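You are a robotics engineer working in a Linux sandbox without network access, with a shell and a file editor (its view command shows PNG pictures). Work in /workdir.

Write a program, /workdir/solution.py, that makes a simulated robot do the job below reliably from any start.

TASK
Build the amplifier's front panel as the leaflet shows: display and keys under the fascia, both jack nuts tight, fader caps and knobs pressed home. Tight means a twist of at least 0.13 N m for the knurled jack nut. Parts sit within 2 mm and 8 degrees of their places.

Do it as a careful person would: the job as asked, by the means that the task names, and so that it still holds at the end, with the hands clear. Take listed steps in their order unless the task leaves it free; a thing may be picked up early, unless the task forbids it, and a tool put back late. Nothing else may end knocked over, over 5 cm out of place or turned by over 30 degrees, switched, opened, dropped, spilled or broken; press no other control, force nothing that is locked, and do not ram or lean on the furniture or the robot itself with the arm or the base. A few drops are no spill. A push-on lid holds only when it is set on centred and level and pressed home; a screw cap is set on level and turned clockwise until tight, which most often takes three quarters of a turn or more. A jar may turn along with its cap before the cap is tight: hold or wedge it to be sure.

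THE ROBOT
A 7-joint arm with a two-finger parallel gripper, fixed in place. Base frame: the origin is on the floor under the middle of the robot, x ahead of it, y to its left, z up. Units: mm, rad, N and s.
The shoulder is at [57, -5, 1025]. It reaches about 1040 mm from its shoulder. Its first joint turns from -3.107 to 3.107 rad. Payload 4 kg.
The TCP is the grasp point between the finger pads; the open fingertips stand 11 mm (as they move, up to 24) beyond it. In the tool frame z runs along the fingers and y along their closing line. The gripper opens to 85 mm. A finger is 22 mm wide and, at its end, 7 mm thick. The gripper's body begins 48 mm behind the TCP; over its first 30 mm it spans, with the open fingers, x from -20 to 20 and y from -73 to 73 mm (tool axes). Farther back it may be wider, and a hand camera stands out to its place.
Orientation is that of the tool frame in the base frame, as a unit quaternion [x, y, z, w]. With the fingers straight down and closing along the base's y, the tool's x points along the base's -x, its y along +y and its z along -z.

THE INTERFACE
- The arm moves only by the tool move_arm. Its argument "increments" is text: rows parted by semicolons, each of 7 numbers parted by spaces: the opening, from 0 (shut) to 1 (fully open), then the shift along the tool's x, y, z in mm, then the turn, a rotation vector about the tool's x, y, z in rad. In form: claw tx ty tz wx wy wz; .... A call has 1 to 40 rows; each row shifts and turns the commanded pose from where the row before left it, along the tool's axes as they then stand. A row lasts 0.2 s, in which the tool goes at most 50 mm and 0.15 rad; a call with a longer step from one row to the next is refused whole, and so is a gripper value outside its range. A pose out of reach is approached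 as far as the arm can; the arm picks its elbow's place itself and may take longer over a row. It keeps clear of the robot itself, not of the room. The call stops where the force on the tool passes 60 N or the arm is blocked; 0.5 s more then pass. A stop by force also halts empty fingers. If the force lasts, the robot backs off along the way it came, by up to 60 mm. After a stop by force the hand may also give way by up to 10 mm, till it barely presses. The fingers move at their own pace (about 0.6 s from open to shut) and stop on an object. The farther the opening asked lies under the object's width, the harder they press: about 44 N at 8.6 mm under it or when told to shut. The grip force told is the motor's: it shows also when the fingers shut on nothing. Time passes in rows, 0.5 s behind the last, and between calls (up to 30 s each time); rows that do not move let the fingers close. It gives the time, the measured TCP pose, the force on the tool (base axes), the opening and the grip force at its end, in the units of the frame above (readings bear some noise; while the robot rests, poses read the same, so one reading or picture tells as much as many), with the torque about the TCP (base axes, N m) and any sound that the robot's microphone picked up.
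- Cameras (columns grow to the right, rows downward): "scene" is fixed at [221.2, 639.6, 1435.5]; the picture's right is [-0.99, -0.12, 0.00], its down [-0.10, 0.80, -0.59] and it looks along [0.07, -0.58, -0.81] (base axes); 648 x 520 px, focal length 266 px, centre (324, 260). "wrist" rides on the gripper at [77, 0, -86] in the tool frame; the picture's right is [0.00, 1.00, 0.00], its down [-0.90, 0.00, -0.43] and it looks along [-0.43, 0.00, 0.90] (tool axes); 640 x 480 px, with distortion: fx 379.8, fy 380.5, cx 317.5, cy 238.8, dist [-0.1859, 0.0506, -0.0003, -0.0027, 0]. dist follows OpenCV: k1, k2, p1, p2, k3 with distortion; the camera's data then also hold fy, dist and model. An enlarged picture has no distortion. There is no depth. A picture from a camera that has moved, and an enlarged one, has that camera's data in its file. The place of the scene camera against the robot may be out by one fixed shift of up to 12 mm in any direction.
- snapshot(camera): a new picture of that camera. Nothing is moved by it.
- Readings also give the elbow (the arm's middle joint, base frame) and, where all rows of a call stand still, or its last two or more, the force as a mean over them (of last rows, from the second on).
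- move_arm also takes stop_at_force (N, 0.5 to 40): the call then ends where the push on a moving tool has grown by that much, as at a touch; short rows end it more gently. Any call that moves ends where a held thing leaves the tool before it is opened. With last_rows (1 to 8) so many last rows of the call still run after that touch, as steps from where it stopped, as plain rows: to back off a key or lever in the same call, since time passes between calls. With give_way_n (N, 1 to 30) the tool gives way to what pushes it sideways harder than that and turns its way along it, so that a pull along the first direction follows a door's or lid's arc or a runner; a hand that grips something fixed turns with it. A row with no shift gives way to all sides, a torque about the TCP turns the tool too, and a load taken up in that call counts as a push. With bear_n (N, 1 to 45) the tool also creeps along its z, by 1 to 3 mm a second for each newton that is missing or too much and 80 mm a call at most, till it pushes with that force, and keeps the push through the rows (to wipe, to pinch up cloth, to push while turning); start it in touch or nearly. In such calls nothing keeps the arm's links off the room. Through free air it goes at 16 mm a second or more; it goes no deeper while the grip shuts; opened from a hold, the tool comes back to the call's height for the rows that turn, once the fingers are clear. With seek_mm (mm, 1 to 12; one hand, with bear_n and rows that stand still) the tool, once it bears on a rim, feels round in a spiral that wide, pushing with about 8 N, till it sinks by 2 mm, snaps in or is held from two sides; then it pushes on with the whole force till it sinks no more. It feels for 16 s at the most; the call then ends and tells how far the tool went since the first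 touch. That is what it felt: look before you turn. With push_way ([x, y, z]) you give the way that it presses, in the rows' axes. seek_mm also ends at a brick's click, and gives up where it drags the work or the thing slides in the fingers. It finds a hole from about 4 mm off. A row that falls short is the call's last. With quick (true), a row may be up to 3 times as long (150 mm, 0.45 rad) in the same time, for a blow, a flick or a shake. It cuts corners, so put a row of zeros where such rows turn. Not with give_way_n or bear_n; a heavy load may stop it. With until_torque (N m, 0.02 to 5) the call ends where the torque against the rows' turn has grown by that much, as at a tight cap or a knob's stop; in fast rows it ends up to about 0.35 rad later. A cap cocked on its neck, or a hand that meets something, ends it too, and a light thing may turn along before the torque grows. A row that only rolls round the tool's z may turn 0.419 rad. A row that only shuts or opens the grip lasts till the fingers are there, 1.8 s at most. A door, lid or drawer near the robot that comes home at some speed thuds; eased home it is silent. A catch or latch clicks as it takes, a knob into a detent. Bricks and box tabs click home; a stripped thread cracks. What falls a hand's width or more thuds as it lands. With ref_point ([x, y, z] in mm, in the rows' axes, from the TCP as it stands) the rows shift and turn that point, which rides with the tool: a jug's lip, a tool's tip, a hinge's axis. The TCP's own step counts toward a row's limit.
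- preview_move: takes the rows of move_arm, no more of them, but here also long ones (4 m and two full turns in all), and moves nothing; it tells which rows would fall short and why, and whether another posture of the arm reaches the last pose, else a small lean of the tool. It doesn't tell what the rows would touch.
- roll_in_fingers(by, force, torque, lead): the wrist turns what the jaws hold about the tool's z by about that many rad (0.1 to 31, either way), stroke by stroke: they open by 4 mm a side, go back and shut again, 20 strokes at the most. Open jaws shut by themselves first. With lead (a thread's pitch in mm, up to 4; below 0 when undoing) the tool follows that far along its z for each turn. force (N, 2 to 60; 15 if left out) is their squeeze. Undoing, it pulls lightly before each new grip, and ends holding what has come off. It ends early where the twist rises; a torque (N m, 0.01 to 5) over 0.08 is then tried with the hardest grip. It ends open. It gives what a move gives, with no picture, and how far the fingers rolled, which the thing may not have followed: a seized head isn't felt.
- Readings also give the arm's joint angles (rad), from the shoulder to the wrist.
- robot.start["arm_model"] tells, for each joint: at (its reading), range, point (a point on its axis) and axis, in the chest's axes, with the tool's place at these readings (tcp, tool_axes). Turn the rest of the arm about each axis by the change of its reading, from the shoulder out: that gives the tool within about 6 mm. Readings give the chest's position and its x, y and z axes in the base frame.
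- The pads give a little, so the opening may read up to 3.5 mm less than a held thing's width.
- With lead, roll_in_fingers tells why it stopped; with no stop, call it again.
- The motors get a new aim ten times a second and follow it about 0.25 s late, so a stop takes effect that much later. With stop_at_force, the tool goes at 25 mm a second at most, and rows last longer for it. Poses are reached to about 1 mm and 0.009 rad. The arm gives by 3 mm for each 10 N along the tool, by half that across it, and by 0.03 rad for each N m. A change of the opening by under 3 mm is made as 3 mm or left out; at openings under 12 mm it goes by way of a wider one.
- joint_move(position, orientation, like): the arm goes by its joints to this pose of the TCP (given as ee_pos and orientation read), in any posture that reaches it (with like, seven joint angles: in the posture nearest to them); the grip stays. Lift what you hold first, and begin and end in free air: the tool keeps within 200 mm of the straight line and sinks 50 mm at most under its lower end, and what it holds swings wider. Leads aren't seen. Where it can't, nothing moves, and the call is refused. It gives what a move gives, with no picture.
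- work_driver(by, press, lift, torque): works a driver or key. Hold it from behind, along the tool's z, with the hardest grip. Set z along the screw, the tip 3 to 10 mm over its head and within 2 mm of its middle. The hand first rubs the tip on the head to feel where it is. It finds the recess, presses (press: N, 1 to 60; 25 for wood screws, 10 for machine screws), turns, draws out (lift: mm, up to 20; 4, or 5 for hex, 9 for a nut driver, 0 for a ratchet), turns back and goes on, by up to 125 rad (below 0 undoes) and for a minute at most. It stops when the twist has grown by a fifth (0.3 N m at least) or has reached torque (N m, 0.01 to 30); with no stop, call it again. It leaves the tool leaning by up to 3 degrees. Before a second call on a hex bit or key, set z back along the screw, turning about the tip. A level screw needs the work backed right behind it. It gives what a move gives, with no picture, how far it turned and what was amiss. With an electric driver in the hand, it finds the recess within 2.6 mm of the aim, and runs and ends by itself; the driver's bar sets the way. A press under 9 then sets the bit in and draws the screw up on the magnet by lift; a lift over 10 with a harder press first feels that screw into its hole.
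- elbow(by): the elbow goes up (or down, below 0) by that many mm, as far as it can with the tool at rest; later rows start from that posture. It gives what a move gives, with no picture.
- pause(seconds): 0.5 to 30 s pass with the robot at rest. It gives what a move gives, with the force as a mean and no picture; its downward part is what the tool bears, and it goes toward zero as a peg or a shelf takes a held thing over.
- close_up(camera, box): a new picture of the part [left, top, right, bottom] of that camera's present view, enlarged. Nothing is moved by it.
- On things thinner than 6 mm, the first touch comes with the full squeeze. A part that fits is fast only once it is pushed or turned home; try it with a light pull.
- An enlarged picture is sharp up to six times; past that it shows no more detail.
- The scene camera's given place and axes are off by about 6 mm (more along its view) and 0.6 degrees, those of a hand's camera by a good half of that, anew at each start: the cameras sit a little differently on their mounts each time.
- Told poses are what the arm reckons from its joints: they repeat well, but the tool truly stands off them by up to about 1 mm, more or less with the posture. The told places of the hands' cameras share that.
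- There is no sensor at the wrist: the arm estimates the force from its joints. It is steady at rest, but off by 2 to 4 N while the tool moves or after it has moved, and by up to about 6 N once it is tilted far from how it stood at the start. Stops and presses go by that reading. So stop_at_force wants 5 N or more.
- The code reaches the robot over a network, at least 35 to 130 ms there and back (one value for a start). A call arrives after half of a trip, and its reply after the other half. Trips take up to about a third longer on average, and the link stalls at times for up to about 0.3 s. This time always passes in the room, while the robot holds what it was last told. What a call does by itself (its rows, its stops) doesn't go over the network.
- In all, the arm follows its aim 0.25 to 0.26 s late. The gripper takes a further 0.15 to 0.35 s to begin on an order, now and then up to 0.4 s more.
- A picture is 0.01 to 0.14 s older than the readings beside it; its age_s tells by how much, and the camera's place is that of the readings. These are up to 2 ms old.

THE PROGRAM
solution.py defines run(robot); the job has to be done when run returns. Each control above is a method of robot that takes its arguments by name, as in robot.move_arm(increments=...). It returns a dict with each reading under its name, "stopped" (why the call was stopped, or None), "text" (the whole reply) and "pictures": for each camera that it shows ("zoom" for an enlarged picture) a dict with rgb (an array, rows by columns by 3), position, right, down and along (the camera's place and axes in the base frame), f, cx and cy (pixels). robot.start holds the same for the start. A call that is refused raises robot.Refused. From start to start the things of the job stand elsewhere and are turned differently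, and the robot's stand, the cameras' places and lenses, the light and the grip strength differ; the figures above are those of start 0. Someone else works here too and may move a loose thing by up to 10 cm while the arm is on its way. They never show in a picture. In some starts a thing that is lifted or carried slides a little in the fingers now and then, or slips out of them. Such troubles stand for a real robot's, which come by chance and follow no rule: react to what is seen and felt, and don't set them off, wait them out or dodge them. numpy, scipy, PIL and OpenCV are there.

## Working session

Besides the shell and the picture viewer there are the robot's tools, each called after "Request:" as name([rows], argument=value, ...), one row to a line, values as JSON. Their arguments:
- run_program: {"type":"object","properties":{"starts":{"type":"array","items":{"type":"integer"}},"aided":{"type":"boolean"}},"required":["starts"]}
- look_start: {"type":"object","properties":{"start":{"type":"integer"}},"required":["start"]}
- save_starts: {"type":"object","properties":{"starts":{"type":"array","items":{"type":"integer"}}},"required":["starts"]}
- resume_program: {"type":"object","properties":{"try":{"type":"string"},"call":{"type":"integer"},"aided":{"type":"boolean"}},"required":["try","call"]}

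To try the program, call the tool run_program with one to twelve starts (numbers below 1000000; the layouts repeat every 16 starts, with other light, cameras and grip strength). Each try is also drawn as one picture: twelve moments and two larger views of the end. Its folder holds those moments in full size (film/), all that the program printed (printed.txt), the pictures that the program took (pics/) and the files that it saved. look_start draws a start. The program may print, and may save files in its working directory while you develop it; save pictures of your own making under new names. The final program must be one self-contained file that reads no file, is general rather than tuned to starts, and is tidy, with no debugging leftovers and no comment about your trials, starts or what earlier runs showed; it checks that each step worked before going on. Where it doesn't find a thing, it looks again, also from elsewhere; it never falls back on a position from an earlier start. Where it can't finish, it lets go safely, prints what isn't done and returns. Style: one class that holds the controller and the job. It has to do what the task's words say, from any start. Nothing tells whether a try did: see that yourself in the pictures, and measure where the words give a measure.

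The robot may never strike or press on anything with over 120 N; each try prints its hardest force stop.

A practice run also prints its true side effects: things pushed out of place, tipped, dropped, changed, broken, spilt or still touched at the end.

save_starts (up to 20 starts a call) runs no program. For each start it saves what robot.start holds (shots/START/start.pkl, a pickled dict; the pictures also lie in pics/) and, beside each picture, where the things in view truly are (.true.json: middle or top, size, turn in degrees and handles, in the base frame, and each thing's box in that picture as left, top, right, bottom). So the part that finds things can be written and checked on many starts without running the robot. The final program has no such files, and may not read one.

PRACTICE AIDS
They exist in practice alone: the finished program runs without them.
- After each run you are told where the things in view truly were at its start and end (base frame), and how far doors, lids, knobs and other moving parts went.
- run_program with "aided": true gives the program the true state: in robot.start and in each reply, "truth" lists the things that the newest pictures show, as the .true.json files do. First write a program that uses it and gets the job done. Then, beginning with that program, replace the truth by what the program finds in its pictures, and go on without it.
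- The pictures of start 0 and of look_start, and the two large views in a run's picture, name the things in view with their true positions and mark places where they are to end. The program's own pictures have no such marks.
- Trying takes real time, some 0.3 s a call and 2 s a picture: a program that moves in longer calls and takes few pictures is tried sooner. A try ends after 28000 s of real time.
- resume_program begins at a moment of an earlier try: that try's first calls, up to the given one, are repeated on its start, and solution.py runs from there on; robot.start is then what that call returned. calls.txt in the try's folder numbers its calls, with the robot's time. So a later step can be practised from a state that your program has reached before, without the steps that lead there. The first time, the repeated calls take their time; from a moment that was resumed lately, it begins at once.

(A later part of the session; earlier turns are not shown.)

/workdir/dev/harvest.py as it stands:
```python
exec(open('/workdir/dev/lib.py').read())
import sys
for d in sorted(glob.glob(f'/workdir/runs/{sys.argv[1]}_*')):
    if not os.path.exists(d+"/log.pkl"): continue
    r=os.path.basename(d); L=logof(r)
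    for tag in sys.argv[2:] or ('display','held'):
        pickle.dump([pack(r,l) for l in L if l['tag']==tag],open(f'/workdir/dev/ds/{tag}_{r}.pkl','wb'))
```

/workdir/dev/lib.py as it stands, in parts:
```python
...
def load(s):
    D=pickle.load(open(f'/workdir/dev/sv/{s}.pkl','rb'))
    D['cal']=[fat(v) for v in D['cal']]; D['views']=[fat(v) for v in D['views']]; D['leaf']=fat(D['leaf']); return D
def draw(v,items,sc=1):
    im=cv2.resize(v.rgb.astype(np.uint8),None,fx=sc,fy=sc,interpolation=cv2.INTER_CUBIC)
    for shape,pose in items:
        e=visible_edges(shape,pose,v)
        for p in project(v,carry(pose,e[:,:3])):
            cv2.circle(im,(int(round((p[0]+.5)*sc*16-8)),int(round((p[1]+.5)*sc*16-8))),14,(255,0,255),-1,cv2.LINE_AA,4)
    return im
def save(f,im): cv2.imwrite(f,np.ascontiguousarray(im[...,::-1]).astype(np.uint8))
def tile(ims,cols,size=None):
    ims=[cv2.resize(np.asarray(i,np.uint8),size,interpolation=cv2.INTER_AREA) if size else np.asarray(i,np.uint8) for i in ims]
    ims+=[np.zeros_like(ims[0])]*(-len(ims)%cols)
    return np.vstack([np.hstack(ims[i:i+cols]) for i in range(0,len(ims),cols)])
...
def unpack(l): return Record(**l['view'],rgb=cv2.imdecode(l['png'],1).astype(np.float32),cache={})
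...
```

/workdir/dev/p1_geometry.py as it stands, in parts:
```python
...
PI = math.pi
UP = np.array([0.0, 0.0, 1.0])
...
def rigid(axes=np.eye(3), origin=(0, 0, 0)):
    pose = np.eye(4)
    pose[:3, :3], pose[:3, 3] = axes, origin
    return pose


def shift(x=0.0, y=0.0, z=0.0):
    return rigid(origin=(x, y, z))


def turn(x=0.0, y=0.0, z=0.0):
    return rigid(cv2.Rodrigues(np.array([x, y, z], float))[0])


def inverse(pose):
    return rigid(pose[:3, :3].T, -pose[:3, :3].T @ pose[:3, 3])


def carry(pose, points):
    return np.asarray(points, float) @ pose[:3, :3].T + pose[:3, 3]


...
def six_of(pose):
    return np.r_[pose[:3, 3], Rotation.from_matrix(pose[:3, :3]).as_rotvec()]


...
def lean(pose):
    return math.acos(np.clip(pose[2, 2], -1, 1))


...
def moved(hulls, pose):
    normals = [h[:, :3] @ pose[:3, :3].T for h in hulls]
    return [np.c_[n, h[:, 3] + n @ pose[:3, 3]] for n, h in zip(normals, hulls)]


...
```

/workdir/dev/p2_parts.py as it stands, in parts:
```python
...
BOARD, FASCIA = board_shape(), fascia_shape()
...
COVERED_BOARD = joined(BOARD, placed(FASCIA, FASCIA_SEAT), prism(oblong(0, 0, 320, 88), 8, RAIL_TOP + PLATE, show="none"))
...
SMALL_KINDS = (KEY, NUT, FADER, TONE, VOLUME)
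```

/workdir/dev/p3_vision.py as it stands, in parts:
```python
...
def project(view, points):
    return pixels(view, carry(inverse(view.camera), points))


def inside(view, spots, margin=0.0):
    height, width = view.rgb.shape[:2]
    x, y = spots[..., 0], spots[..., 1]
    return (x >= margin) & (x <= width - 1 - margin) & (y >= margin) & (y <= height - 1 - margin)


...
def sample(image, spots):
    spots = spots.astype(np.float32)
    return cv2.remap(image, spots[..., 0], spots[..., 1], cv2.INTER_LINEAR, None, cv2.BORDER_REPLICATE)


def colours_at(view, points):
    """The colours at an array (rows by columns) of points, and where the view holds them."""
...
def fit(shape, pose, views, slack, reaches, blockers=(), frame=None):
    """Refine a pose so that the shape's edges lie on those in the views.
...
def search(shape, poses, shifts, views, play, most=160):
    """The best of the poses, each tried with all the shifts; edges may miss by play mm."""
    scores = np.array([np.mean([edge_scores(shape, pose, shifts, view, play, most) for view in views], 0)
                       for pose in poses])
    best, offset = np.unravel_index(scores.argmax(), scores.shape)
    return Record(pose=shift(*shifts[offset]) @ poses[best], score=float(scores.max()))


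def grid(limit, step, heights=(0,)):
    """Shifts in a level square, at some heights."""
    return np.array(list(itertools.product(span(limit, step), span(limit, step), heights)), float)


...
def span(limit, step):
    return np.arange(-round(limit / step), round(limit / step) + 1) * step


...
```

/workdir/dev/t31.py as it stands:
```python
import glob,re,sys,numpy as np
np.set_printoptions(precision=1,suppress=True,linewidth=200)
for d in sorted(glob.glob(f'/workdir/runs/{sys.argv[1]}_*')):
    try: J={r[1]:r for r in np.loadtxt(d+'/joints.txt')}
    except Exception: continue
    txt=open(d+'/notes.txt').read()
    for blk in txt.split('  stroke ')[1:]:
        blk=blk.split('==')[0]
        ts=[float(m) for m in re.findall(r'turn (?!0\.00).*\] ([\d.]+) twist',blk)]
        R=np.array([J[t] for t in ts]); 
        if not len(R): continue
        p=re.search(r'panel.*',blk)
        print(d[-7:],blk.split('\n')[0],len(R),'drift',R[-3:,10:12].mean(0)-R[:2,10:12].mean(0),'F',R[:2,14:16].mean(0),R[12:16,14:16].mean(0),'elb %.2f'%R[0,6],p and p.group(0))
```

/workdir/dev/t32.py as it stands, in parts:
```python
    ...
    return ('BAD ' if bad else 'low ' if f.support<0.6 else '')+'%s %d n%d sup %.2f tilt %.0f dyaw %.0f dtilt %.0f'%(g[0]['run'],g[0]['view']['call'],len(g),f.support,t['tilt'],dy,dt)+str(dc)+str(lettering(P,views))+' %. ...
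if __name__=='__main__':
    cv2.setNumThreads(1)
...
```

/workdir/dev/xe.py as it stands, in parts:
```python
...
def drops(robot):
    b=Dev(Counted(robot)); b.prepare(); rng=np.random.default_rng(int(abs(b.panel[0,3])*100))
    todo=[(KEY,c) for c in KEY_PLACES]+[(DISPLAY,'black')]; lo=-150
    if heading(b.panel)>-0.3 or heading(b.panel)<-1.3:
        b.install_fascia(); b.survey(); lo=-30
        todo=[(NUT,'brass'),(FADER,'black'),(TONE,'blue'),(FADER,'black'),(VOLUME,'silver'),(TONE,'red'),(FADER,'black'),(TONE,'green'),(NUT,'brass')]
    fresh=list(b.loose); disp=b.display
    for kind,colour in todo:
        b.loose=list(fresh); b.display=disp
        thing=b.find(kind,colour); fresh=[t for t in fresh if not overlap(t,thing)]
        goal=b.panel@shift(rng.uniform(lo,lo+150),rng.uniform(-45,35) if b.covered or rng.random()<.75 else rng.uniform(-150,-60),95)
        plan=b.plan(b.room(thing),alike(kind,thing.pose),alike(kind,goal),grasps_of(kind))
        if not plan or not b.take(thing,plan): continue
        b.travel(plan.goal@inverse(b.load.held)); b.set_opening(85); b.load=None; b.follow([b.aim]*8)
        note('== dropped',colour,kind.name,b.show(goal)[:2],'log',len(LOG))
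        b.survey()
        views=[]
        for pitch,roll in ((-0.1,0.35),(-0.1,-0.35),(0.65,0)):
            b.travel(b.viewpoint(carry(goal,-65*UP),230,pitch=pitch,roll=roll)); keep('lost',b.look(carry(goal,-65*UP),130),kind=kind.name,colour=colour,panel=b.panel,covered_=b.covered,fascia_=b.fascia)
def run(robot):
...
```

```bash
cd /workdir; python dev/brief.py 028 | cut -c1-420; python dev/t31.py 028
```

```text
#### 028_start1014
1 blue c61: t.53 g0.0 t.74 g14.1 h.94/66 p1.0/4 p-0.1/10! chk.63/0.5
17 volume c679: t.77 g31.9 h.55/31 p7.5/1 p2.1/19 chk.77/2.3 p1.2/32! chk.84/1.7
#### 028_start1016
4 white c144: ~ SURVEY t.65 g14.1 h.85/61 p1.5/4 p0.5/13! chk.66/0.3
17 volume c690: t.86 g31.4 h.64/36 p6.4/2 p2.0/19 chk.55/1.4 p1.4/26! chk.62/0.3
#### 028_start1020
17 volume c689: t.83 g31.6 h.50/28 p7.4/-0 p1.7/19 chk.66/2.6 p1.4/31! chk.59/1.9
#### 028_start1034
7 nut c246: t.77 g0.0 t.77 g17.9 h.62/46 p6.0/10 T3: T6: (-124.0,792.0) (-124.0,792.0) chk.71/-1.0
8 nut c338: SURVEY t.76 g17.9 h.60/45 p5.5/10 T3: T2: (-132.0,792.0) (-132.0,792.0) chk.61/-0.9
17 volume c696: t.76 g31.7 h.66/37 p7.1/2 p2.0/19 chk.68/1.8 p1.5/28! chk.48/0.8
#### 028_start1035
17 volume c679: t.63 g0.0 t.69 g31.6 h.66/21 p7.9/-1 p1.9/19 chk.65/1.7 p2.0/33! chk.79/-0.6
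#### 028_start1041
0 display c28: d.76 [no plan] t.92 g66.0 h.78/121 p0.7/5 d.81 plan2.39 ~ t.99 g66.0 ~ h.61/84 p0.8/12! chk.70/0.1
17 volume c704: t.59 g31.7 [** call 716 move_arm stopped in row 3: the held thing left the tool; the commanded pose is now the measured one w 0.0 [823.8, 194.3, 803.4]] SURVEY t.65 g31.2 h.57/30 p6.9/3 p1.8/18 chk.73/2.0 p1.8/30! chk.71/1.1
#### 028_start1049
13 fader c567: t.94 g16.0 [astray [ 1.69 -1.61 -3.54 11.46 5.62 1.5 ] [0.445,] ~ h.85/73 p2.1/-1 p0.4/13! chk.59/0.7
17 volume c710: t.78 g32.0 h.78/25 p7.6/1 p1.5/19 chk.75/0.2 p3.6/20! chk.59/-0.9
#### 028_start1051
3 yellow c117: t.75 g14.0 h.87/62 p5.6/10 [** call 140 move_arm None heard: pop w 14.0 [608.5, 359.9, 830.4]] h.87/62 p1.4/4 p0.1/15! chk.69/0.6
16 red c679: t.88 g18.0 h.77/63 PANEL.50 p6.9/-0 p0.8/23! chk.81/0.9
17 volume c714: t.71 g31.6 h.47/22 p5.7/-1 p1.1/19 chk.69/3.1 p2.6/31! chk.69/0.7
#### 028_start1059
0 display c28: d.66 [no plan] t.73 g66.0 h.85/93 p0.6/6 d.76 plan5.43 t.67 g66.0 h.64/88 p4.5/11 chk.73/4.4 p0.4/14! chk.74/0.2
10 fader c517: t.87 g0.0 t.85 g16.1 h.84/69 p2.0/1 p0.1/27! chk.52/1.0
16 red c735: t.84 g18.0 h.71/60 PANEL.57 p14.0/11 h.74/63 p14.0/10 p14.6/10 p14.4/10 p7.3/1 p0.5/15! chk.66/1.4
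17 volume c807: t.66 g31.2 h.47/15 p6.9/2 p-0.2/18 chk.67/2.0 p2.7/32 [** call 859 move_arm stopped in row 10: the arm was blocked; the commanded pose is now the measured one w 0.0 [787.6, 202.9, 835.1]] [HARD True] chk.56/1.6
#### 028_start1061
0 display c28: d.77 t1.00 g22.0 h.56/69 [SLID] p4.9/22 p0.3/21! chk.75/0.3
11 fader c481: t1.00 g0.0 t1.00 g16.0 h.85/73 p2.5/0 p0.7/29! chk.79/0.5
17 volume c704: t.72 g31.5 h.59/32 p6.3/-1 p2.0/19 chk.79/2.0 p1.5/30! chk.82/1.4
#### 028_start52
0 display c28: d.71 [no plan] t.83 g66.1 h.72/113 p-0.3/6 d.82 plan3.46 ~ t.83 g66.1 h.67/92 p4.1/19 chk.78/4.4 p0.4/22! chk.80/0.2
3 yellow c162: t.81 g14.0 [** call 171 move_arm stopped in row 3: the held thing left the tool; the commanded pose is now the measured one w 0.0 [456.5, 460.0, 806.9]] t.78 g14.0 h.89/70 p1.3/-0 p-0.1/14! chk.64/0.5
15 green c667: t.79 g18.0 h.76/62 p13.9/10 h.80/65 p12.5/9 p14.4/9 p14.3/10 p7.8/4 p0.2/28! chk.76/2.3
16 red c735: t.80 g18.0 h.72/58 p14.2/9 h.71/57 p13.8/9 p14.4/11 p14.3/10 p7.7/1 p0.4/26! chk.77/2.3
17 volume c809: t.59 g31.7 h.65/33 p8.0/3 p1.4/18 chk.70/2.4 p1.7/18! chk.54/1.7
#### 028_start57
17 volume c750: t.62 g31.9 h.72/23 p4.2/0 p1.1/19 chk.66/1.1 p3.4/17! chk.80/0.9
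art1014 2.28 lean 0.00 roll 1.14 21 drift [-0.9 -0.2] F [-1.7 -0.5] [ 1.1 -0.2] elb 1.49 panel 0.95 61 [ 0.22 -0.42  0.09 -0.04  0.25  0.8 ]
art1014 2.28 lean 0.00 roll 0.31 21 drift [-1.   1.7] F [-3.2 -3.2] [-1.2 -4. ] elb 1.09 panel 0.89 73 [ 0.32  0.   -0.01 -0.05  0.18  0.5 ]
art1016 2.28 lean 0.00 roll 0.50 21 drift [0.1 0.5] F [-0.8  0.1] [ 1.5 -0.2] elb 1.72 panel 1.00 64 [ 0.27 -0.36  0.23 -0.53  0.68  1.41]
art1016 2.16 lean 0.00 roll 0.19 22 drift [1.3 1. ] F [-3.6  0.3] [-4.1 -1.2] elb 1.35 panel 0.79 64 [-0.04 -0.46  0.11 -0.45 -0.62 -1.69]
art1020 2.28 lean 0.00 roll 1.11 21 drift [-0.1  0.2] F [-0.9 -0.5] [ 0.  -2.9] elb 1.80 panel 0.98 64 [-0.29 -0.3   0.21 -0.59  0.63  1.64]
art1020 2.28 lean 0.00 roll 0.28 23 drift [2.2 0.8] F [-1.   0.4] [-1.8 -1.3] elb 1.30 panel 0.84 68 [-0.42 -0.36  0.05 -0.1  -0.43 -1.09]
art1034 2.28 lean 0.00 roll 0.50 21 drift [0.3 0.9] F [0.6 0.4] [ 0.6 -1.3] elb 1.71 panel 1.00 65 [-0.14 -0.04  0.17 -0.57  0.62  1.47]
art1034 2.28 lean 0.00 roll 0.38 21 drift [1.  0.1] F [ 0.4 -1.2] [-0.7 -0.8] elb 1.18 panel 0.75 61 [-0.06 -0.33  0.08 -0.24 -0.28  0.12]
art1035 2.28 lean 0.00 roll -0.21 21 drift [0.3 1.5] F [-2.8 -3. ] [ 0.4 -1.3] elb 1.03 panel 1.00 65 [ 0.1  -0.68  0.25 -0.56  0.75  1.28]
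art1035 2.16 lean 0.00 roll 0.00 23 drift [-0.3 -0.2] F [0.9 2.2] [ 1.3 -0.9] elb 0.47 panel 0.84 70 [ 0.18 -0.25  0.11 -0.45 -0.54 -1.32]
art1041 2.28 lean 0.00 roll 1.24 21 drift [-0.2  0.3] F [-0.9 -0.2] [-0.5 -1.6] elb 1.19 panel 1.00 64 [ 0.24  0.08  0.04 -0.11  0.16  0.34]
art1041 2.16 lean 0.00 roll 0.02 22 drift [0.2 0.9] F [-1.4 -1.2] [ 0.8 -1.1] elb 0.68 panel 0.95 79 [ 0.08 -0.22 -0.01  0.28 -0.01 -0.38]
art1049 2.28 lean 0.00 roll 1.09 21 drift [-0.6  0.4] F [-0.6 -0.3] [-0.1 -1.8] elb 1.05 panel 0.95 60 [ 0.04 -0.36  0.06  0.05 -0.06  0.55]
art1049 1.20 lean 0.18 roll 0.10 35 drift [-1.   0.8] F [0.6 0.2] [ 2.6 -0.2] elb 0.50 panel 0.91 75 [ 0.82 -0.37  0.08 -0.31 -0.35 -1.24]
art1051 2.28 lean 0.00 roll -0.09 23 drift [0.  0.2] F [-1.  -1.4] [ 0.9 -2.3] elb 1.03 panel 1.00 61 [-0.1   0.22  0.17 -0.54  0.55  0.81]
art1051 2.28 lean 0.03 roll 1.10 21 drift [-0.1 -0.2] F [-0.3 -0.5] [-0.1 -1.5] elb 0.50 panel 0.87 72 [-0.16 -0.52  0.12 -0.25 -0.36 -0.05]
art1059 2.28 lean 0.00 roll 1.15 23 drift [0.2 0.2] F [-4.  -2.2] [-2.3 -1.5] elb 1.06 panel 0.95 60 [ 0.47  0.05  0.16 -0.5   0.58  0.81]
art1059 1.20 lean 0.15 roll 0.03 35 drift [ 0.1 -0.4] F [-1.5  0. ] [-0.9 -2.5] elb 0.49 panel 0.83 67 [-0.02 -0.46  0.02  0.09  0.01  0.04]
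art1061 2.28 lean 0.00 roll 1.16 22 drift [0.  0.6] F [-2.5 -0.5] [-1.3 -2.5] elb 1.42 panel 1.00 67 [-0.57 -0.97  0.24 -0.31  1.13  4.43]
art1061 2.28 lean 0.00 roll 0.21 21 drift [0.4 1. ] F [-2.1  0.6] [-1.8 -0.3] elb 1.04 panel 0.89 73 [ 0.02 -0.31  0.07  0.01 -0.1   0.3 ]
start52 2.28 lean 0.00 roll 1.12 22 drift [-0.3  0.6] F [-3.2  1.1] [ 0.1 -0.2] elb 1.09 panel 0.95 61 [ 0.05 -0.66 -0.    0.43 -0.05  1.19]
start52 2.16 lean 0.00 roll 0.01 22 drift [0.  0.3] F [-0.8 -0.4] [-0.4 -0.5] elb 0.55 panel 0.83 68 [ 0.13 -0.38  0.01  0.06  0.03 -0.13]
start57 2.28 lean 0.00 roll -0.10 23 drift [0.2 0.7] F [-0.6 -0.3] [ 0.2 -0.8] elb 1.05 panel 0.95 61 [-0.21 -0.23  0.16 -0.44  0.57  1.49]
start57 0.96 lean 0.12 roll 0.09 44 drift [-0.1 -0.1] F [ 0.  -0.2] [ 2.7 -0.3] elb 0.50 panel 0.88 70 [-0.27 -0.63  0.07 -0.15 -0.33 -0.66]
```

```bash
cd /workdir; grep -l "leaves\|left the\|slipped" runs/*/notes.txt | head -30; grep -h "\*\* call" runs/0[12]*/notes.txt | grep -v "026_" | cut -c1-200 | grep -i "held\|lost\|left" | head -40
```

```text
runs/020_start44/notes.txt
runs/022_start48/notes.txt
runs/022_start57/notes.txt
runs/022_start59/notes.txt
runs/022_start61/notes.txt
runs/026_start1019/notes.txt
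runs/028_start1041/notes.txt
runs/028_start52/notes.txt
  ** call 671 move_arm stopped in row 6: the held thing left the tool; the commanded pose is now the measured one w 0.0 [532.8, -474.0, 874.1]
  ** call 489 move_arm stopped in row 10: the held thing left the tool; the commanded pose is now the measured one w 0.0 [446.0, 320.3, 873.1]
  ** call 351 move_arm stopped in row 20: the held thing left the tool; the commanded pose is now the measured one w 0.0 [776.1, 133.6, 817.4]
  ** call 204 move_arm stopped in row 13: the held thing left the tool; the commanded pose is now the measured one heard: thud w 0.0 [526.1, 488.8, 872.7]
  ** call 568 move_arm stopped in row 7: the held thing left the tool; the commanded pose is now the measured one heard: thud w 0.0 [632.0, 219.3, 872.0]
  ** call 44 move_arm stopped in row 9: the held thing left the tool; the commanded pose is now the measured one heard: thud w 14.8 [406.5, 275.1, 872.6]
  ** call 340 move_arm stopped in row 17: the held thing left the tool; the commanded pose is now the measured one w 0.0 [460.7, 285.3, 861.7]
  ** call 178 move_arm stopped in row 8: the held thing left the tool; the commanded pose is now the measured one heard: thud w 0.0 [500.9, 490.8, 877.2]
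  ** call 716 move_arm stopped in row 3: the held thing left the tool; the commanded pose is now the measured one w 0.0 [823.8, 194.3, 803.4]
  ** call 171 move_arm stopped in row 3: the held thing left the tool; the commanded pose is now the measured one w 0.0 [456.5, 460.0, 806.9]
```

View /workdir/runs/028_start1041/film.png

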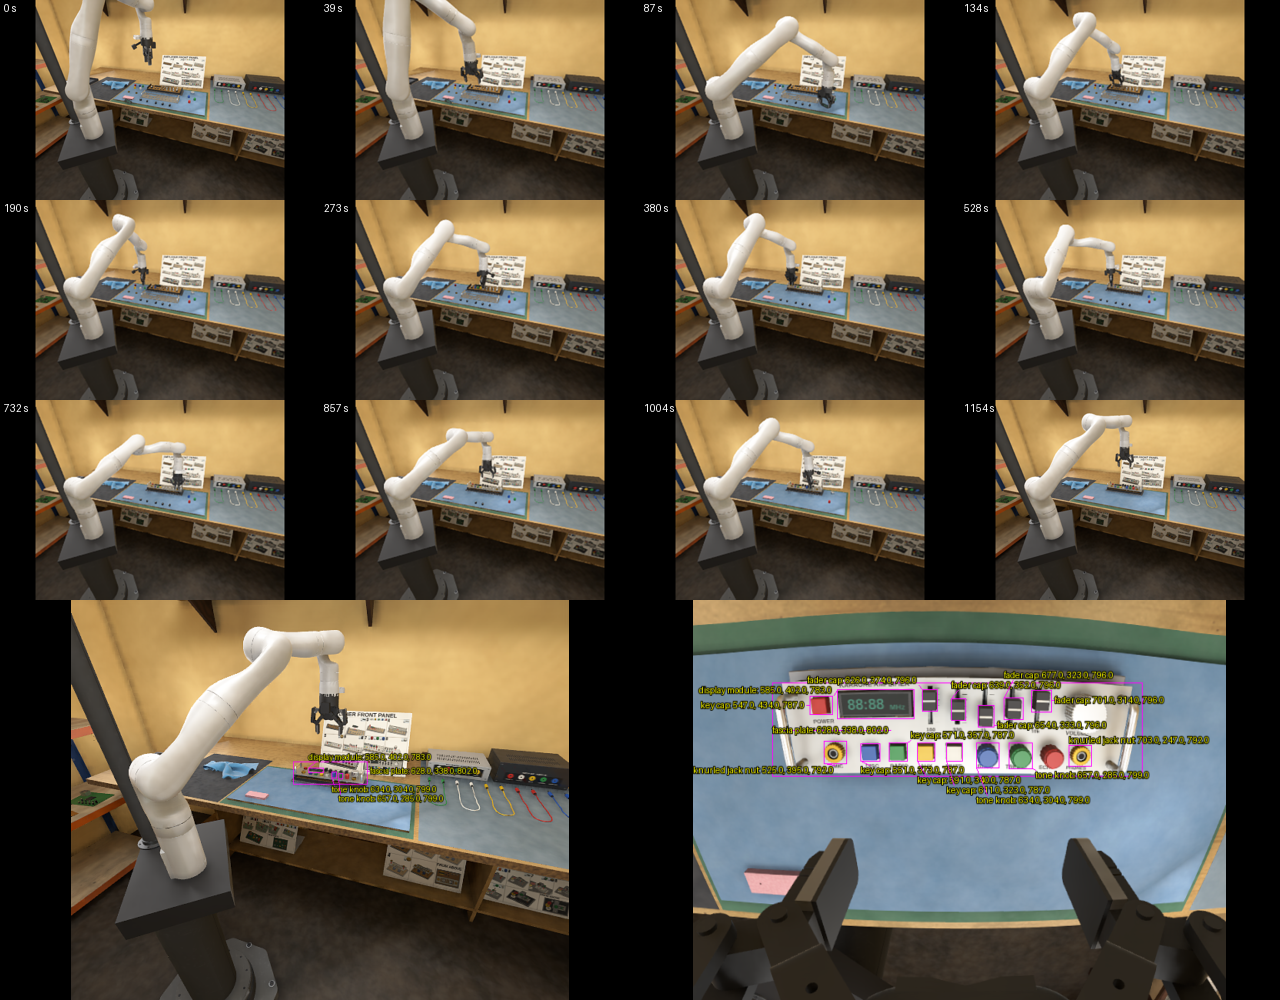

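```bash
cd /workdir; python dev/harvest.py 028 display held panel check close take survey wide; ls dev/ds | grep 026; python - <<'E'
exec(open('/workdir/dev/lib.py').read())
import collections
L=pickle.load(open('dev/ds/survey_026_start1022.pkl','rb')); P=pickle.load(open('dev/ds/lost_026_start1022.pkl','rb'))[0]['panel']
seen={}
for l in L[:6]:
    for t in l['truth']:
        seen[(t['name'],tuple(np.round(t.get('centre',t.get('top')))))]=t
for k,t in seen.items():
    if not any(w in k[0] for w in('cap','knob','nut')): print(k[0],carry(inverse(P),k[1]),t.get('size'),t.get('yaw'))
import glob,json
for f in sorted(glob.glob('shots/1022/pics/*.true.json')):
    d=json.load(open(f)); d=d if isinstance(d,list) else d.get('things',d)
    for t in d:
        if not any(w in t['name'] for w in('cap','knob','nut')): print(f[-20:],t['name'],carry(inverse(P),t.get('centre',t.get('top'))),t.get('size'),t.get('yaw'))
E
```

```text
lost_026_start1014.pkl
lost_026_start1015.pkl
lost_026_start1019.pkl
lost_026_start1022.pkl
lost_026_start1029.pkl
lost_026_start1034.pkl
lost_026_start1052.pkl
survey_026_start1014.pkl
survey_026_start1015.pkl
survey_026_start1019.pkl
survey_026_start1022.pkl
survey_026_start1029.pkl
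survey_026_start1034.pkl
survey_026_start1052.pkl
fascia plate [   1.49 -129.92   17.01] [320.0, 88.0, 35.0] -45.0
display module [-246.89 -263.03    5.01] [66.0, 22.0, 17.0] 67.0
/000_scene.true.json fascia plate [   1.49 -129.92   17.01] [320.0, 88.0, 35.0] -45.0
/000_scene.true.json display module [-246.89 -263.03    5.01] [66.0, 22.0, 17.0] 67.0
/000_wrist.true.json fascia plate [   1.49 -129.92   17.01] [320.0, 88.0, 35.0] -45.0
/000_wrist.true.json display module [-246.89 -263.03    5.01] [66.0, 22.0, 17.0] 67.0
```

```bash
cd /workdir; ls dev/sv; python - <<'E'
exec(open('/workdir/dev/lib.py').read())
ims=[]
for s in sorted(os.listdir('dev/sv'))[:4]:
    D=load(s[:-4]); v=D['leaf']; P=D['panel']
    im=v.rgb.astype(np.uint8).copy()
    for y in range(60,260,20):
        pts=project(v,carry(P,[(x,y,-9) for x in range(-300,301,20)]))
        cv2.polylines(im,[pts.astype(np.int32)],False,(255,0,255) if y%100==0 else (0,255,255),1)
    for x in range(-300,301,100):
        pts=project(v,carry(P,[(x,y,-9) for y in range(60,260,20)]))
        cv2.polylines(im,[pts.astype(np.int32)],False,(255,0,0) if x==0 else (0,255,0),1)
    ims.append(im); print(s,six_of(inverse(P)@v.camera))
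save('/tmp/a.png',tile(ims,2))
E
```

```text
16.pkl
17.pkl
18.pkl
20.pkl
21.pkl
22.pkl
23.pkl
9.pkl
16.pkl [  3.86  -7.54 319.86  -2.68  -0.01   0.  ]
17.pkl [ -1.38 -16.5  325.    -2.68  -0.    -0.01]
18.pkl [ -0.37  -2.72 319.21  -2.68  -0.    -0.  ]
20.pkl [ -0.85 -12.34 322.72  -2.68   0.02   0.01]
```

View /tmp/a.png

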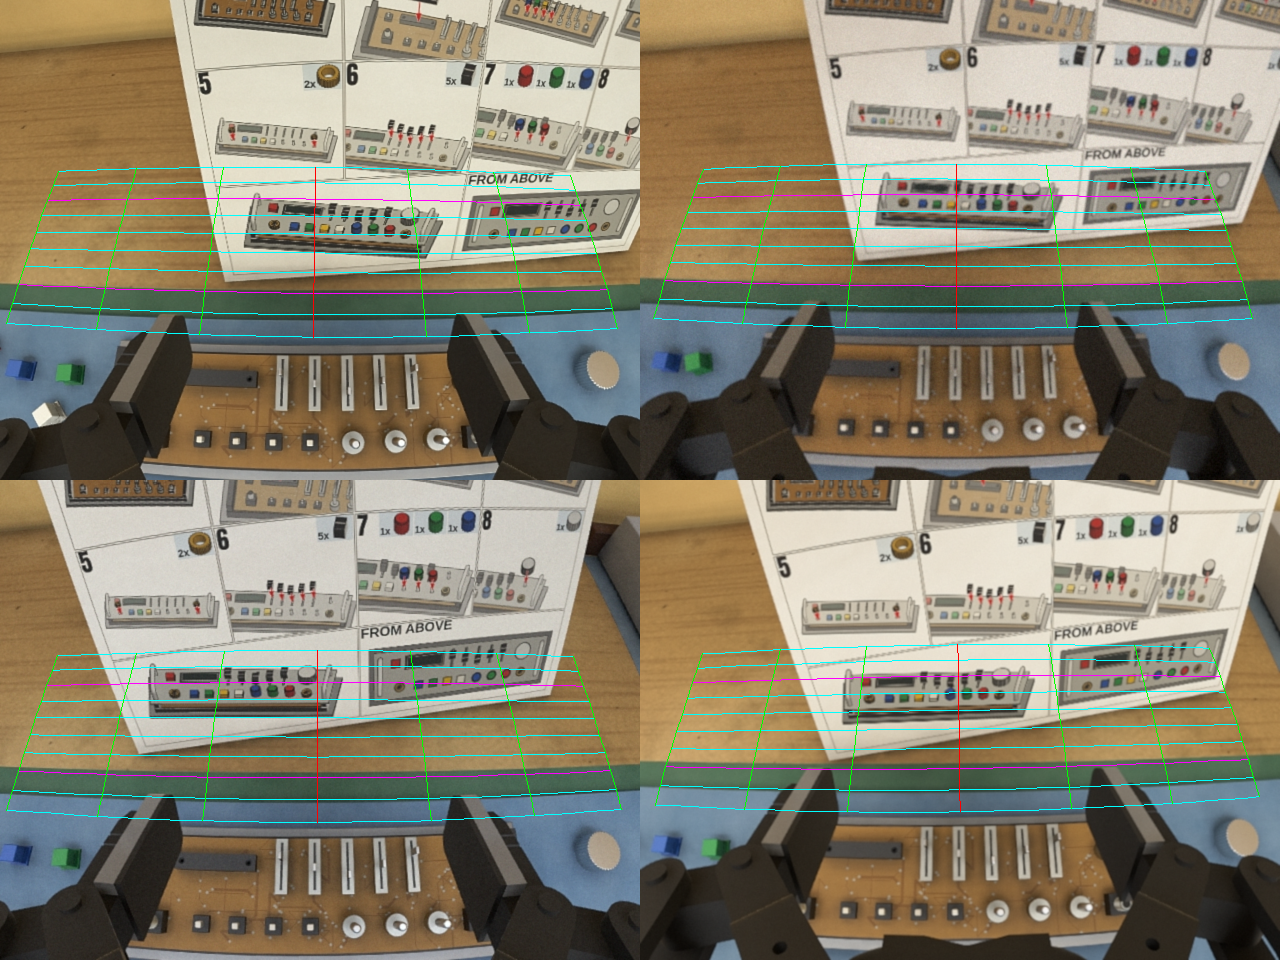

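```bash
cd /workdir; cat > dev/t40.py <<'E'
exec(open('/workdir/dev/lib.py').read())
def change_between(old,new):
    a,b=[cv2.GaussianBlur(np.log(v.rgb+20),(0,0),1) for v in (old,new)]
    b=b-np.median(b-a,(0,1)).astype(np.float32)
    k=np.ones((5,5),np.uint8)
    return np.maximum(b-cv2.dilate(a,k),cv2.erode(a,k)-b).max(2).clip(0,.15)/.15
def changes(olds,news,panel,top):
    xs,ys=span(420,2.),span(240,2.)-80
    x,y=np.meshgrid(xs,ys)
    z=np.where((abs(x)<165)&(abs(y)<48),top,0)+8
    pts=carry(panel,np.stack([x,y,z],-1)); tot=np.zeros(x.shape); n=np.zeros(x.shape)
    for o,v in zip(olds,news):
        _,clear=colours_at(v,pts)
        w=clear/np.linalg.norm(pts-v.camera[:3,3],axis=2)**4*1e10
        tot+=sample(change_between(o,v),project(v,pts))*w; n+=w
    return xs,ys,cv2.GaussianBlur(tot/(n+1e-9),(0,0),2)
ims=[]
for f in sorted(glob.glob('dev/ds/lost_026_*')):
    Ls=pickle.load(open(f,'rb')); Sv=pickle.load(open(f.replace('lost','survey'),'rb'))
    for i in range(0,len(Ls),3):
        l=Ls[i]; P=l['panel']; c=l['view']['call']
        sv=[s for s in Sv if s['view']['call']<c][-12:]
        V=[unpack(s) for s in sv]
        def T(ss): return {tuple(t['centre']) for s in ss for t in s['truth'] if l['kind'] in t['name']}
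        old=np.array(list(T(sv[:6])) or [(0,0,0)]); new=[carry(inverse(P),p) for p in T(sv[6:]+Ls[i:i+3]) if np.linalg.norm(old-p,axis=1).min()>6]
        xs,ys,C=changes(V[:6],V[6:],P,39 if l['covered_'] else 25)
        im=cv2.cvtColor((C*255).clip(0,255).astype(np.uint8),cv2.COLOR_GRAY2RGB); D=C.copy(); out=[]
        for k in range(4):
            r,cc=np.unravel_index(D.argmax(),D.shape); d=min([np.hypot(p[0]-xs[cc],p[1]-ys[r]) for p in new] or [999])
            out.append('%.2f%s'%(D.max(),'*%.0f'%d if d<25 else '')); cv2.circle(D,(int(cc),int(r)),12,0,-1)
        for p in new: cv2.circle(im,(int((p[0]-xs[0])/2),int((p[1]-ys[0])/2)),10,(255,0,0),1)
        ims.append(im[::-1]); print(f[-8:-4],l['colour'],l['kind'],[p.round().tolist() for p in new],out)
save('/tmp/a.png',tile(ims[::2],4))
E
python dev/t40.py
```

```text
1014 brass jack nut [[54.0, 11.0, 44.0]] ['0.98', '0.95*2', '0.25', '0.25']
1014 black fader cap [[-19.0, 2.0, 47.0]] ['0.92*4', '0.84', '0.43', '0.41']
1014 blue tone knob [[69.0, -0.0, 49.0]] ['0.98*2', '0.96', '0.49', '0.38']
1014 black fader cap [[101.0, -10.0, 48.0]] ['0.98*1', '0.89', '0.46', '0.45']
1014 silver volume knob [] ['1.00', '0.98', '0.92', '0.88']
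1014 red tone knob [] ['1.00', '0.84', '0.42', '0.36']
1014 black fader cap [[71.0, 149.0, -1.0]] ['0.89', '0.29', '0.25', '0.23']
1014 green tone knob [[94.0, 19.0, 49.0]] ['1.00*1', '1.00', '0.34', '0.23']
1014 brass jack nut [[58.0, -81.0, 5.0]] ['1.00*1', '0.89', '0.32', '0.27']
1015 blue key cap [[-94.0, -29.0, 40.0]] ['1.00', '0.99*1', '0.47', '0.45']
1015 green key cap [[-116.0, -6.0, 35.0]] ['1.00*6', '0.99', '0.62*20', '0.60']
1015 yellow key cap [[-65.0, -0.0, 35.0]] ['1.00', '0.99*3', '0.49', '0.30*21']
1015 white key cap [[12.0, 118.0, 1.0]] ['0.88', '0.74*21', '0.63', '0.43']
1015 red key cap [[-17.0, -140.0, 14.0]] ['1.00', '0.97*1', '0.37', '0.18']
1015 black display [[-104.0, -76.0, 11.0]] ['1.00*15', '1.00*12', '0.99', '0.97']
1019 blue key cap [[-115.0, -118.0, 12.0]] ['1.00', '0.97*2', '0.49', '0.40']
1019 green key cap [[-87.0, 17.0, 42.0]] ['0.99', '0.99*2', '0.45', '0.45']
1019 yellow key cap [[-13.0, 18.0, 41.0]] ['1.00', '0.92*1', '0.43', '0.33']
1019 white key cap [[-77.0, -110.0, 9.0]] ['0.99*2', '0.80', '0.40', '0.39']
1019 red key cap [[-240.0, 11.0, 9.0]] ['1.00*1', '1.00', '0.56', '0.54']
1019 black display [[-98.0, 3.0, 36.0]] ['1.00', '1.00', '1.00', '1.00*20']
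1022 blue key cap [[-82.0, 2.0, 33.0]] ['1.00', '1.00*2', '0.40', '0.40']
1022 green key cap [[-113.0, 112.0, -1.0]] ['1.00*11', '0.99', '0.51', '0.40']
1022 yellow key cap [[-19.0, -15.0, 34.0]] ['1.00*1', '1.00', '0.45', '0.43']
1022 white key cap [[-48.0, 140.0, -1.0]] ['0.86', '0.63', '0.61', '0.58']
1022 red key cap [[-71.0, 96.0, -1.0]] ['1.00*10', '1.00', '0.49', '0.48']
1022 black display [[-43.0, -149.0, 12.0]] ['1.00', '1.00*21', '0.98*5', '0.94']
1029 blue key cap [[-58.0, 5.0, 33.0]] ['1.00', '1.00*1', '0.50', '0.34*25']
1029 green key cap [[-136.0, -23.0, 37.0]] ['1.00', '0.98*1', '0.49', '0.45']
1029 yellow key cap [[-90.0, 99.0, 1.0]] ['1.00*8', '1.00', '0.59', '0.52']
1029 white key cap [[-14.0, -81.0, 11.0]] ['0.99*7', '0.89', '0.63', '0.38']
1029 red key cap [[-152.0, 94.0, 1.0]] ['1.00*4', '1.00', '0.40*20', '0.33']
1029 black display [[-113.0, 73.0, 17.0]] ['1.00', '1.00', '1.00*17', '1.00*17']
1034 brass jack nut [[86.0, 2.0, 43.0]] ['0.99', '0.97*0', '0.47', '0.45']
1034 black fader cap [[7.0, 35.0, 46.0]] ['0.90*3', '0.86', '0.49', '0.44']
1034 blue tone knob [[104.0, -16.0, 48.0]] ['0.99*3', '0.86', '0.51', '0.50']
1034 black fader cap [[38.0, -2.0, 46.0]] ['0.94*2', '0.88', '0.41', '0.33']
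1034 silver volume knob [[67.0, -69.0, 10.0]] ['1.00*2', '0.98', '0.84', '0.78*23']
1034 red tone knob [[-23.0, -4.0, 48.0]] ['0.99', '0.98*1', '0.33', '0.31']
1034 black fader cap [[74.0, 94.0, -2.0]] ['1.00*11', '0.85', '0.33', '0.33']
1034 green tone knob [[82.0, 22.0, 48.0]] ['1.00', '0.96*7', '0.29', '0.27*18']
1034 brass jack nut [[-13.0, 30.0, 43.0]] ['0.96*1', '0.81', '0.61', '0.60']
1052 brass jack nut [[46.0, -35.0, 44.0]] ['0.98', '0.94*3', '0.26', '0.15']
1052 black fader cap [[91.0, 33.0, 47.0]] ['0.95*1', '0.86', '0.38', '0.38*24']
1052 blue tone knob [[71.0, -19.0, 49.0]] ['0.99*1', '0.89', '0.59', '0.50']
1052 black fader cap [[82.0, -69.0, 7.0]] ['1.00*3', '0.89', '0.53', '0.42']
1052 silver volume knob [[79.0, 10.0, 56.0]] ['0.99', '0.92', '0.76*18', '0.67*13']
1052 red tone knob [[9.0, 135.0, 1.0]] ['1.00', '0.84*20', '0.63', '0.49']
1052 black fader cap [[94.0, -41.0, 48.0]] ['0.96*3', '0.94', '0.45', '0.34*23']
1052 green tone knob [[-6.0, -21.0, 49.0]] ['1.00', '0.71*8', '0.44', '0.40']
1052 brass jack nut [[35.0, 1.0, 44.0]] ['0.97*1', '0.86', '0.47', '0.42']
```

View /tmp/a.png

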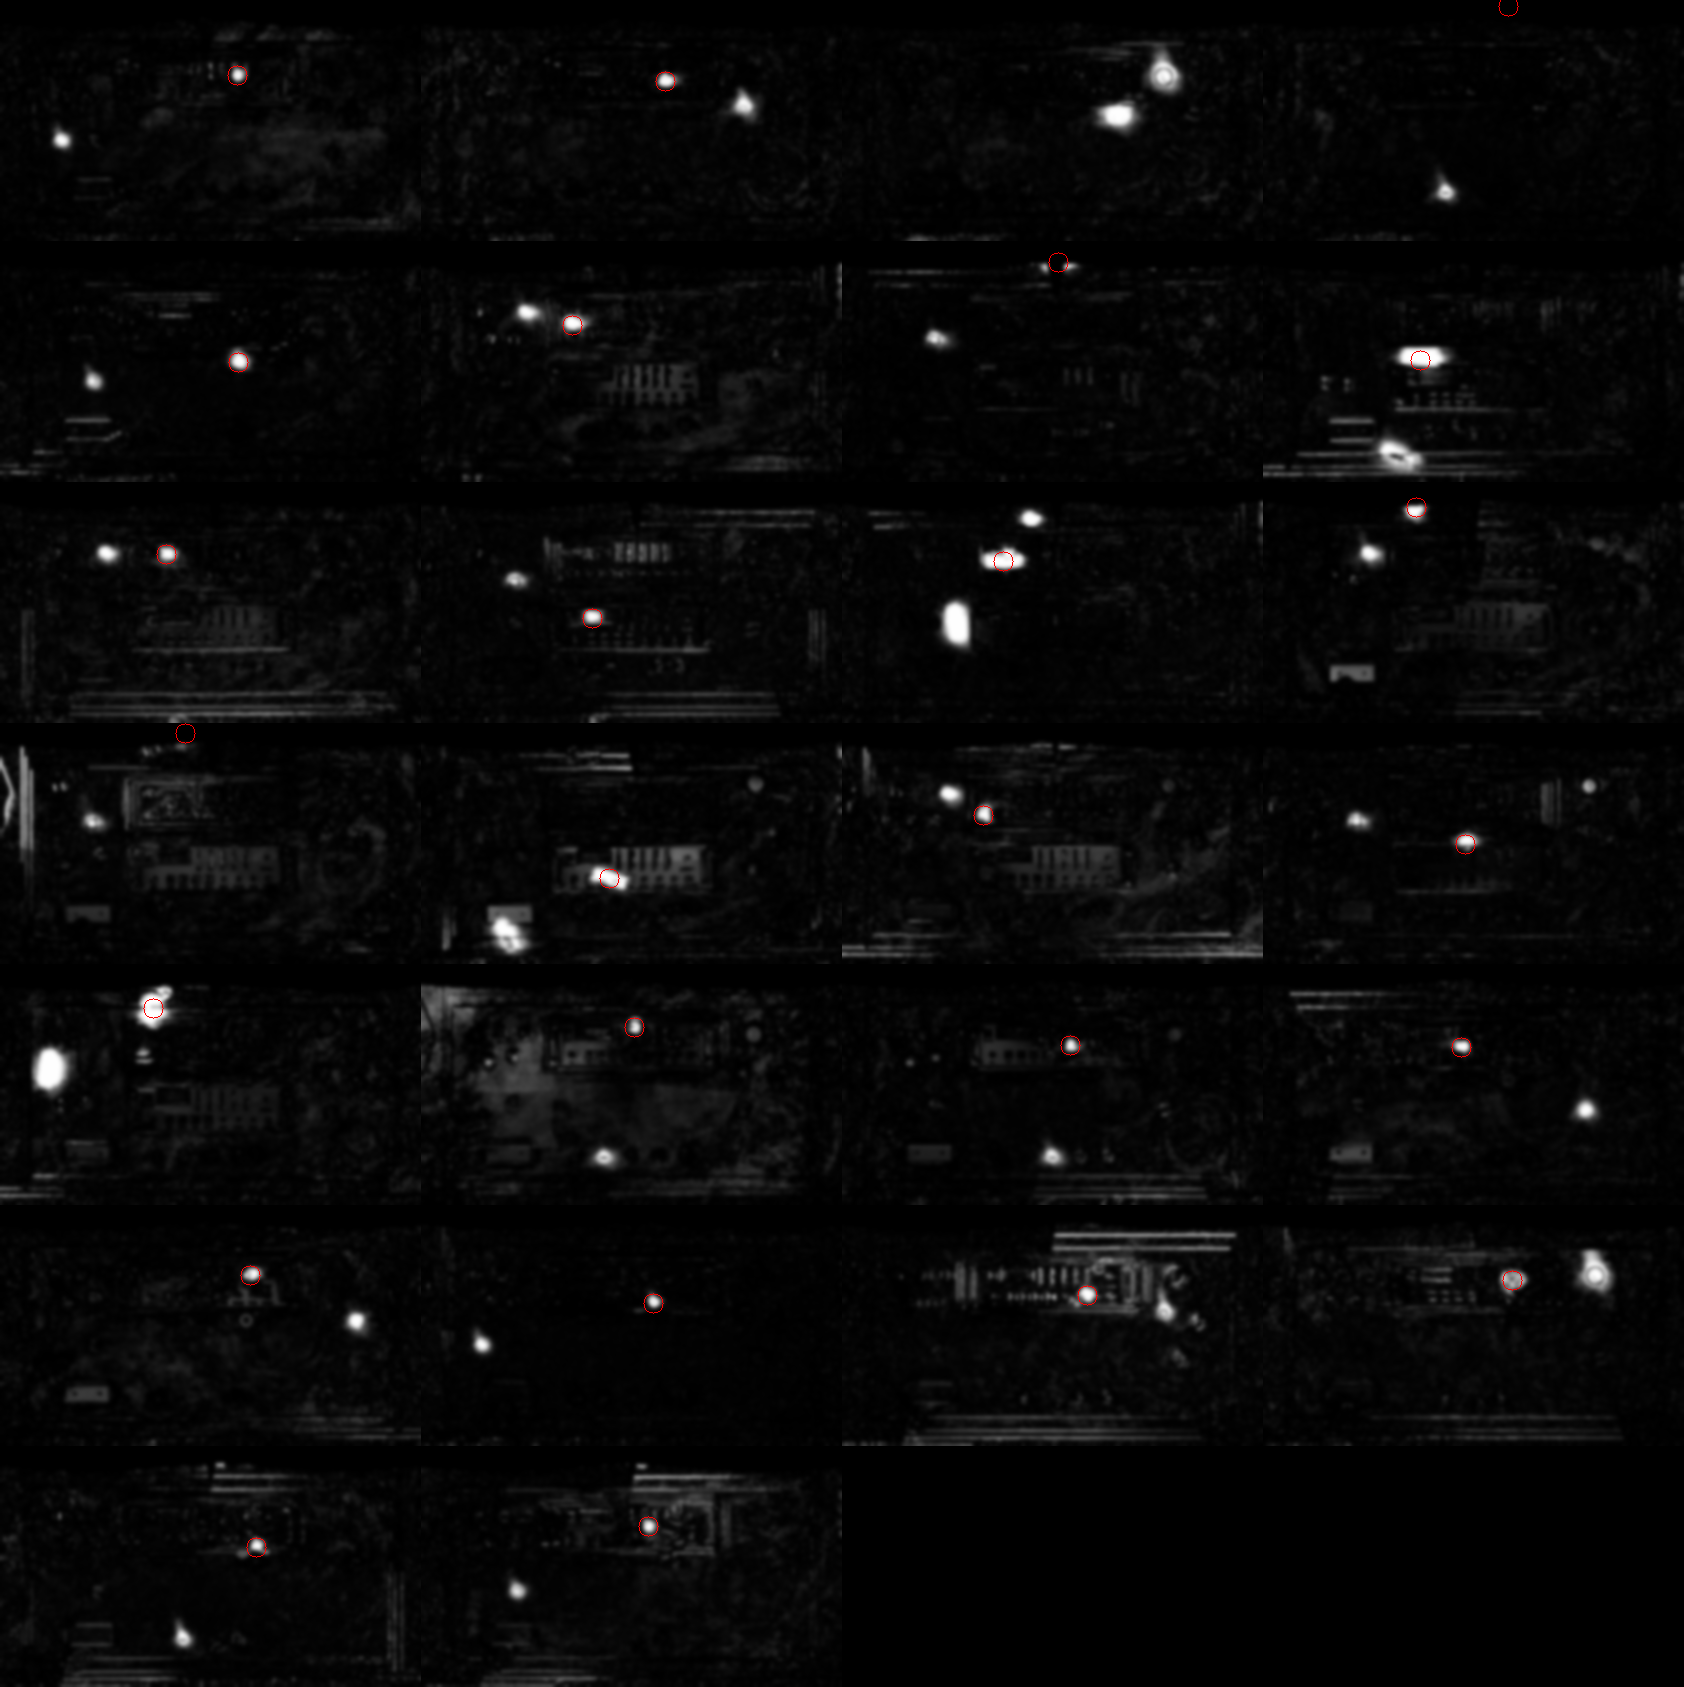

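```bash
cd /workdir; cat > dev/t41.py <<'E'
exec(open('/workdir/dev/lib.py').read())
import sys
def cases():
    out=[]
    for f in sorted(glob.glob('dev/ds/lost_026_*')):
        Ls=pickle.load(open(f,'rb')); done=[]
        for i in range(0,len(Ls),3):
            l=Ls[i]; P=l['panel']; V=[unpack(x) for x in Ls[i:i+3]]
            for t in [t for x in Ls[i:i+3] for t in x['truth']]:
                k=[k for k in SMALL_KINDS if k.name in t['name']]
                c=np.array(t['centre'],float); q=carry(inverse(P),c)
                if not k or any(np.linalg.norm(c-d)<4 for d in done) or abs(q[0])>165 or q[1]<-190: continue
                if all(inside(v,project(v,c),45) for v in V):
                    done.append(c); out.append(Record(name=f[-8:-4]+'/%d'%(i//3),kind=k[0],centre=c,panel=P,views=V,covered=l['covered_'],fascia=l['fascia_'],t=t))
    return out
def evidence(found): return found.count*(1-0.45/max(found.support,.01))-100*(found.count==0)
def tumbled_in(kind,point,views,blockers):
    centre=shift(z=kind.middle)
    tries=[]
    for tilt in np.linspace(0,PI,9):
        for yaw in np.linspace(0,2*PI,max(1,round(18*math.sin(tilt))),endpoint=False):
            poses=[shift(*point)@turn(z=yaw)@turn(x=tilt)@turn(z=spin)@inverse(centre) for spin in np.arange(0,kind.symmetry or .1,PI/8)]
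            tries.append(search(kind.shape,poses,grid(8,2,span(10,2)),views,1.2,50))
    def refined(pose):
        return fit(kind.shape,pose,views,(2,2,2,.2,.2,.2),(3,2,1.5,1,.7),blockers,pose@centre)
    best=max((refined(r.pose) for r in sorted(tries,key=lambda r:-r.score)[:8]),key=evidence)
    flips=[rigid(m) for m in Rotation.create_group('O').as_matrix()] if kind.symmetry else [np.eye(4),turn(x=PI)]
    F=[refined(best.pose@centre@f@inverse(centre)) for f in flips]
    F.sort(key=evidence); b=F[-1]; b.second=max([evidence(f) for f in F if f.pose[:3,2]@b.pose[:3,2]<.7])
    return b
if __name__=='__main__':
    rng=np.random.default_rng(0); ims=[]; R=[]
    for n,c in enumerate(cases()):
        t=time.time(); bl=moved((COVERED_BOARD if c.covered else BOARD).hulls,c.panel)
        f=tumbled_in(c.kind,c.centre+rng.uniform(-6,6,3),c.views,bl)
        print(n,c.name,c.kind.name,'%.2f ev %.0f 2nd %.0f lean %.0f'%(f.support,evidence(f),f.second,np.degrees(lean(f.pose))),(carry(f.pose,c.kind.size[2]/2*UP)-c.centre).round(1),'%.0fs'%(time.time()-t))
        R.append(f.pose)
        for v in (c.views[0],c.views[2]):
            x,y=project(v,c.centre); im=draw(v,[(c.kind.shape,f.pose)]); im=cv2.getRectSubPix(im,(190,190),(x,y)); cv2.putText(im,str(n),(2,14),0,.5,(255,255,0),2); ims.append(im)
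        for v in c.views: v.cache.clear()
    save('/tmp/a.png',tile(ims,10)); pickle.dump(R,open('/tmp/poses.pkl','wb'))
E
python dev/t41.py
```

```text
0 1014/0 jack nut 0.68 ev 49 2nd 24 lean 2 [ 0.6 -0.7 -0.3] 1s
1 1014/1 fader cap 0.86 ev 109 2nd 25 lean 0 [ 0.9 -0.2  0.1] 4s
2 1014/2 tone knob 0.80 ev 93 2nd 13 lean 0 [ 0.8 -0.7  0.9] 1s
3 1014/3 fader cap 0.87 ev 95 2nd 21 lean 90 [ 0.2 -0.5 -0.1] 3s
4 1014/7 tone knob 0.78 ev 86 2nd 25 lean 0 [ 0.5 -0.4  0.7] 1s
5 1015/0 key cap 0.73 ev 74 2nd -22 lean 77 [1.1 1.4 0.3] 2s
6 1015/1 key cap 0.58 ev 32 2nd -16 lean 177 [ 0.4  0.2 -0.6] 2s
7 1015/2 key cap 0.66 ev 56 2nd -1 lean 2 [ 0.3  0.2 -0.8] 2s
8 1015/4 key cap 0.83 ev 107 2nd -6 lean 0 [0.2 0.1 0.2] 2s
9 1019/0 key cap 0.74 ev 78 2nd -11 lean 0 [ 0.2 -0.1  0.4] 3s
10 1019/1 key cap 0.78 ev 90 2nd -1 lean 1 [-0.3  0.3  0.5] 3s
11 1019/2 key cap 0.75 ev 80 2nd 8 lean 1 [0.2 0.4 0.1] 3s
12 1019/3 key cap 0.68 ev 61 2nd -12 lean 4 [-0.1  0.1 -0.3] 3s
13 1022/0 key cap 0.77 ev 88 2nd -18 lean 1 [-0.6 -0.8  0.5] 3s
14 1022/2 key cap 0.70 ev 64 2nd -22 lean 99 [-1.  -1.5  0.2] 3s
15 1029/0 key cap 0.62 ev 42 2nd -6 lean 95 [-0.2 -0.7 -0.5] 3s
16 1029/1 key cap 0.78 ev 90 2nd 12 lean 42 [ 0.1 -0.3  0.6] 3s
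17 1034/0 jack nut 0.70 ev 56 2nd 37 lean 2 [-0.1 -0.9  0.4] 1s
18 1034/1 fader cap 0.90 ev 119 2nd 43 lean 0 [-0.2 -0.3  0.2] 3s
19 1034/2 tone knob 0.78 ev 84 2nd 22 lean 0 [ 0.5 -0.1  0.2] 1s
20 1034/3 fader cap 0.90 ev 120 2nd 32 lean 0 [-0.  -0.9  0. ] 3s
21 1034/5 tone knob 0.85 ev 105 2nd 24 lean 0 [-0.1 -0.2  0.8] 1s
22 1034/7 tone knob 0.79 ev 88 2nd 13 lean 0 [-0.6 -0.6  0.7] 1s
23 1034/8 jack nut 0.71 ev 54 2nd 34 lean 2 [ 0.  -0.3 -0.2] 1s
24 1052/0 jack nut 0.69 ev 54 2nd 35 lean 178 [0.7 0.2 0.3] 1s
25 1052/1 fader cap 0.91 ev 123 2nd 40 lean 0 [ 0.3  0.1 -0.3] 4s
26 1052/3 fader cap 0.88 ev 96 2nd 38 lean 91 [ 0.5 -0.7 -0.3] 3s
27 1052/3 tone knob 0.75 ev 66 2nd 3 lean 91 [-0.1  0.4 -0. ] 1s
28 1052/4 volume knob 0.71 ev 43 2nd 36 lean 90 [ 0.7  0.2 -0.6] 1s
29 1052/5 volume knob 0.61 ev 27 2nd 25 lean 90 [ 0.5 -0.  -0.5] 1s
30 1052/6 fader cap 0.83 ev 79 2nd 21 lean 91 [ 0.1  0.2 -0.3] 3s
31 1052/7 tone knob 0.81 ev 92 2nd 23 lean 0 [ 0.1 -0.2  0.3] 1s
32 1052/8 jack nut 0.70 ev 56 2nd 21 lean 2 [ 0.2 -0.6  0.2] 1s
```

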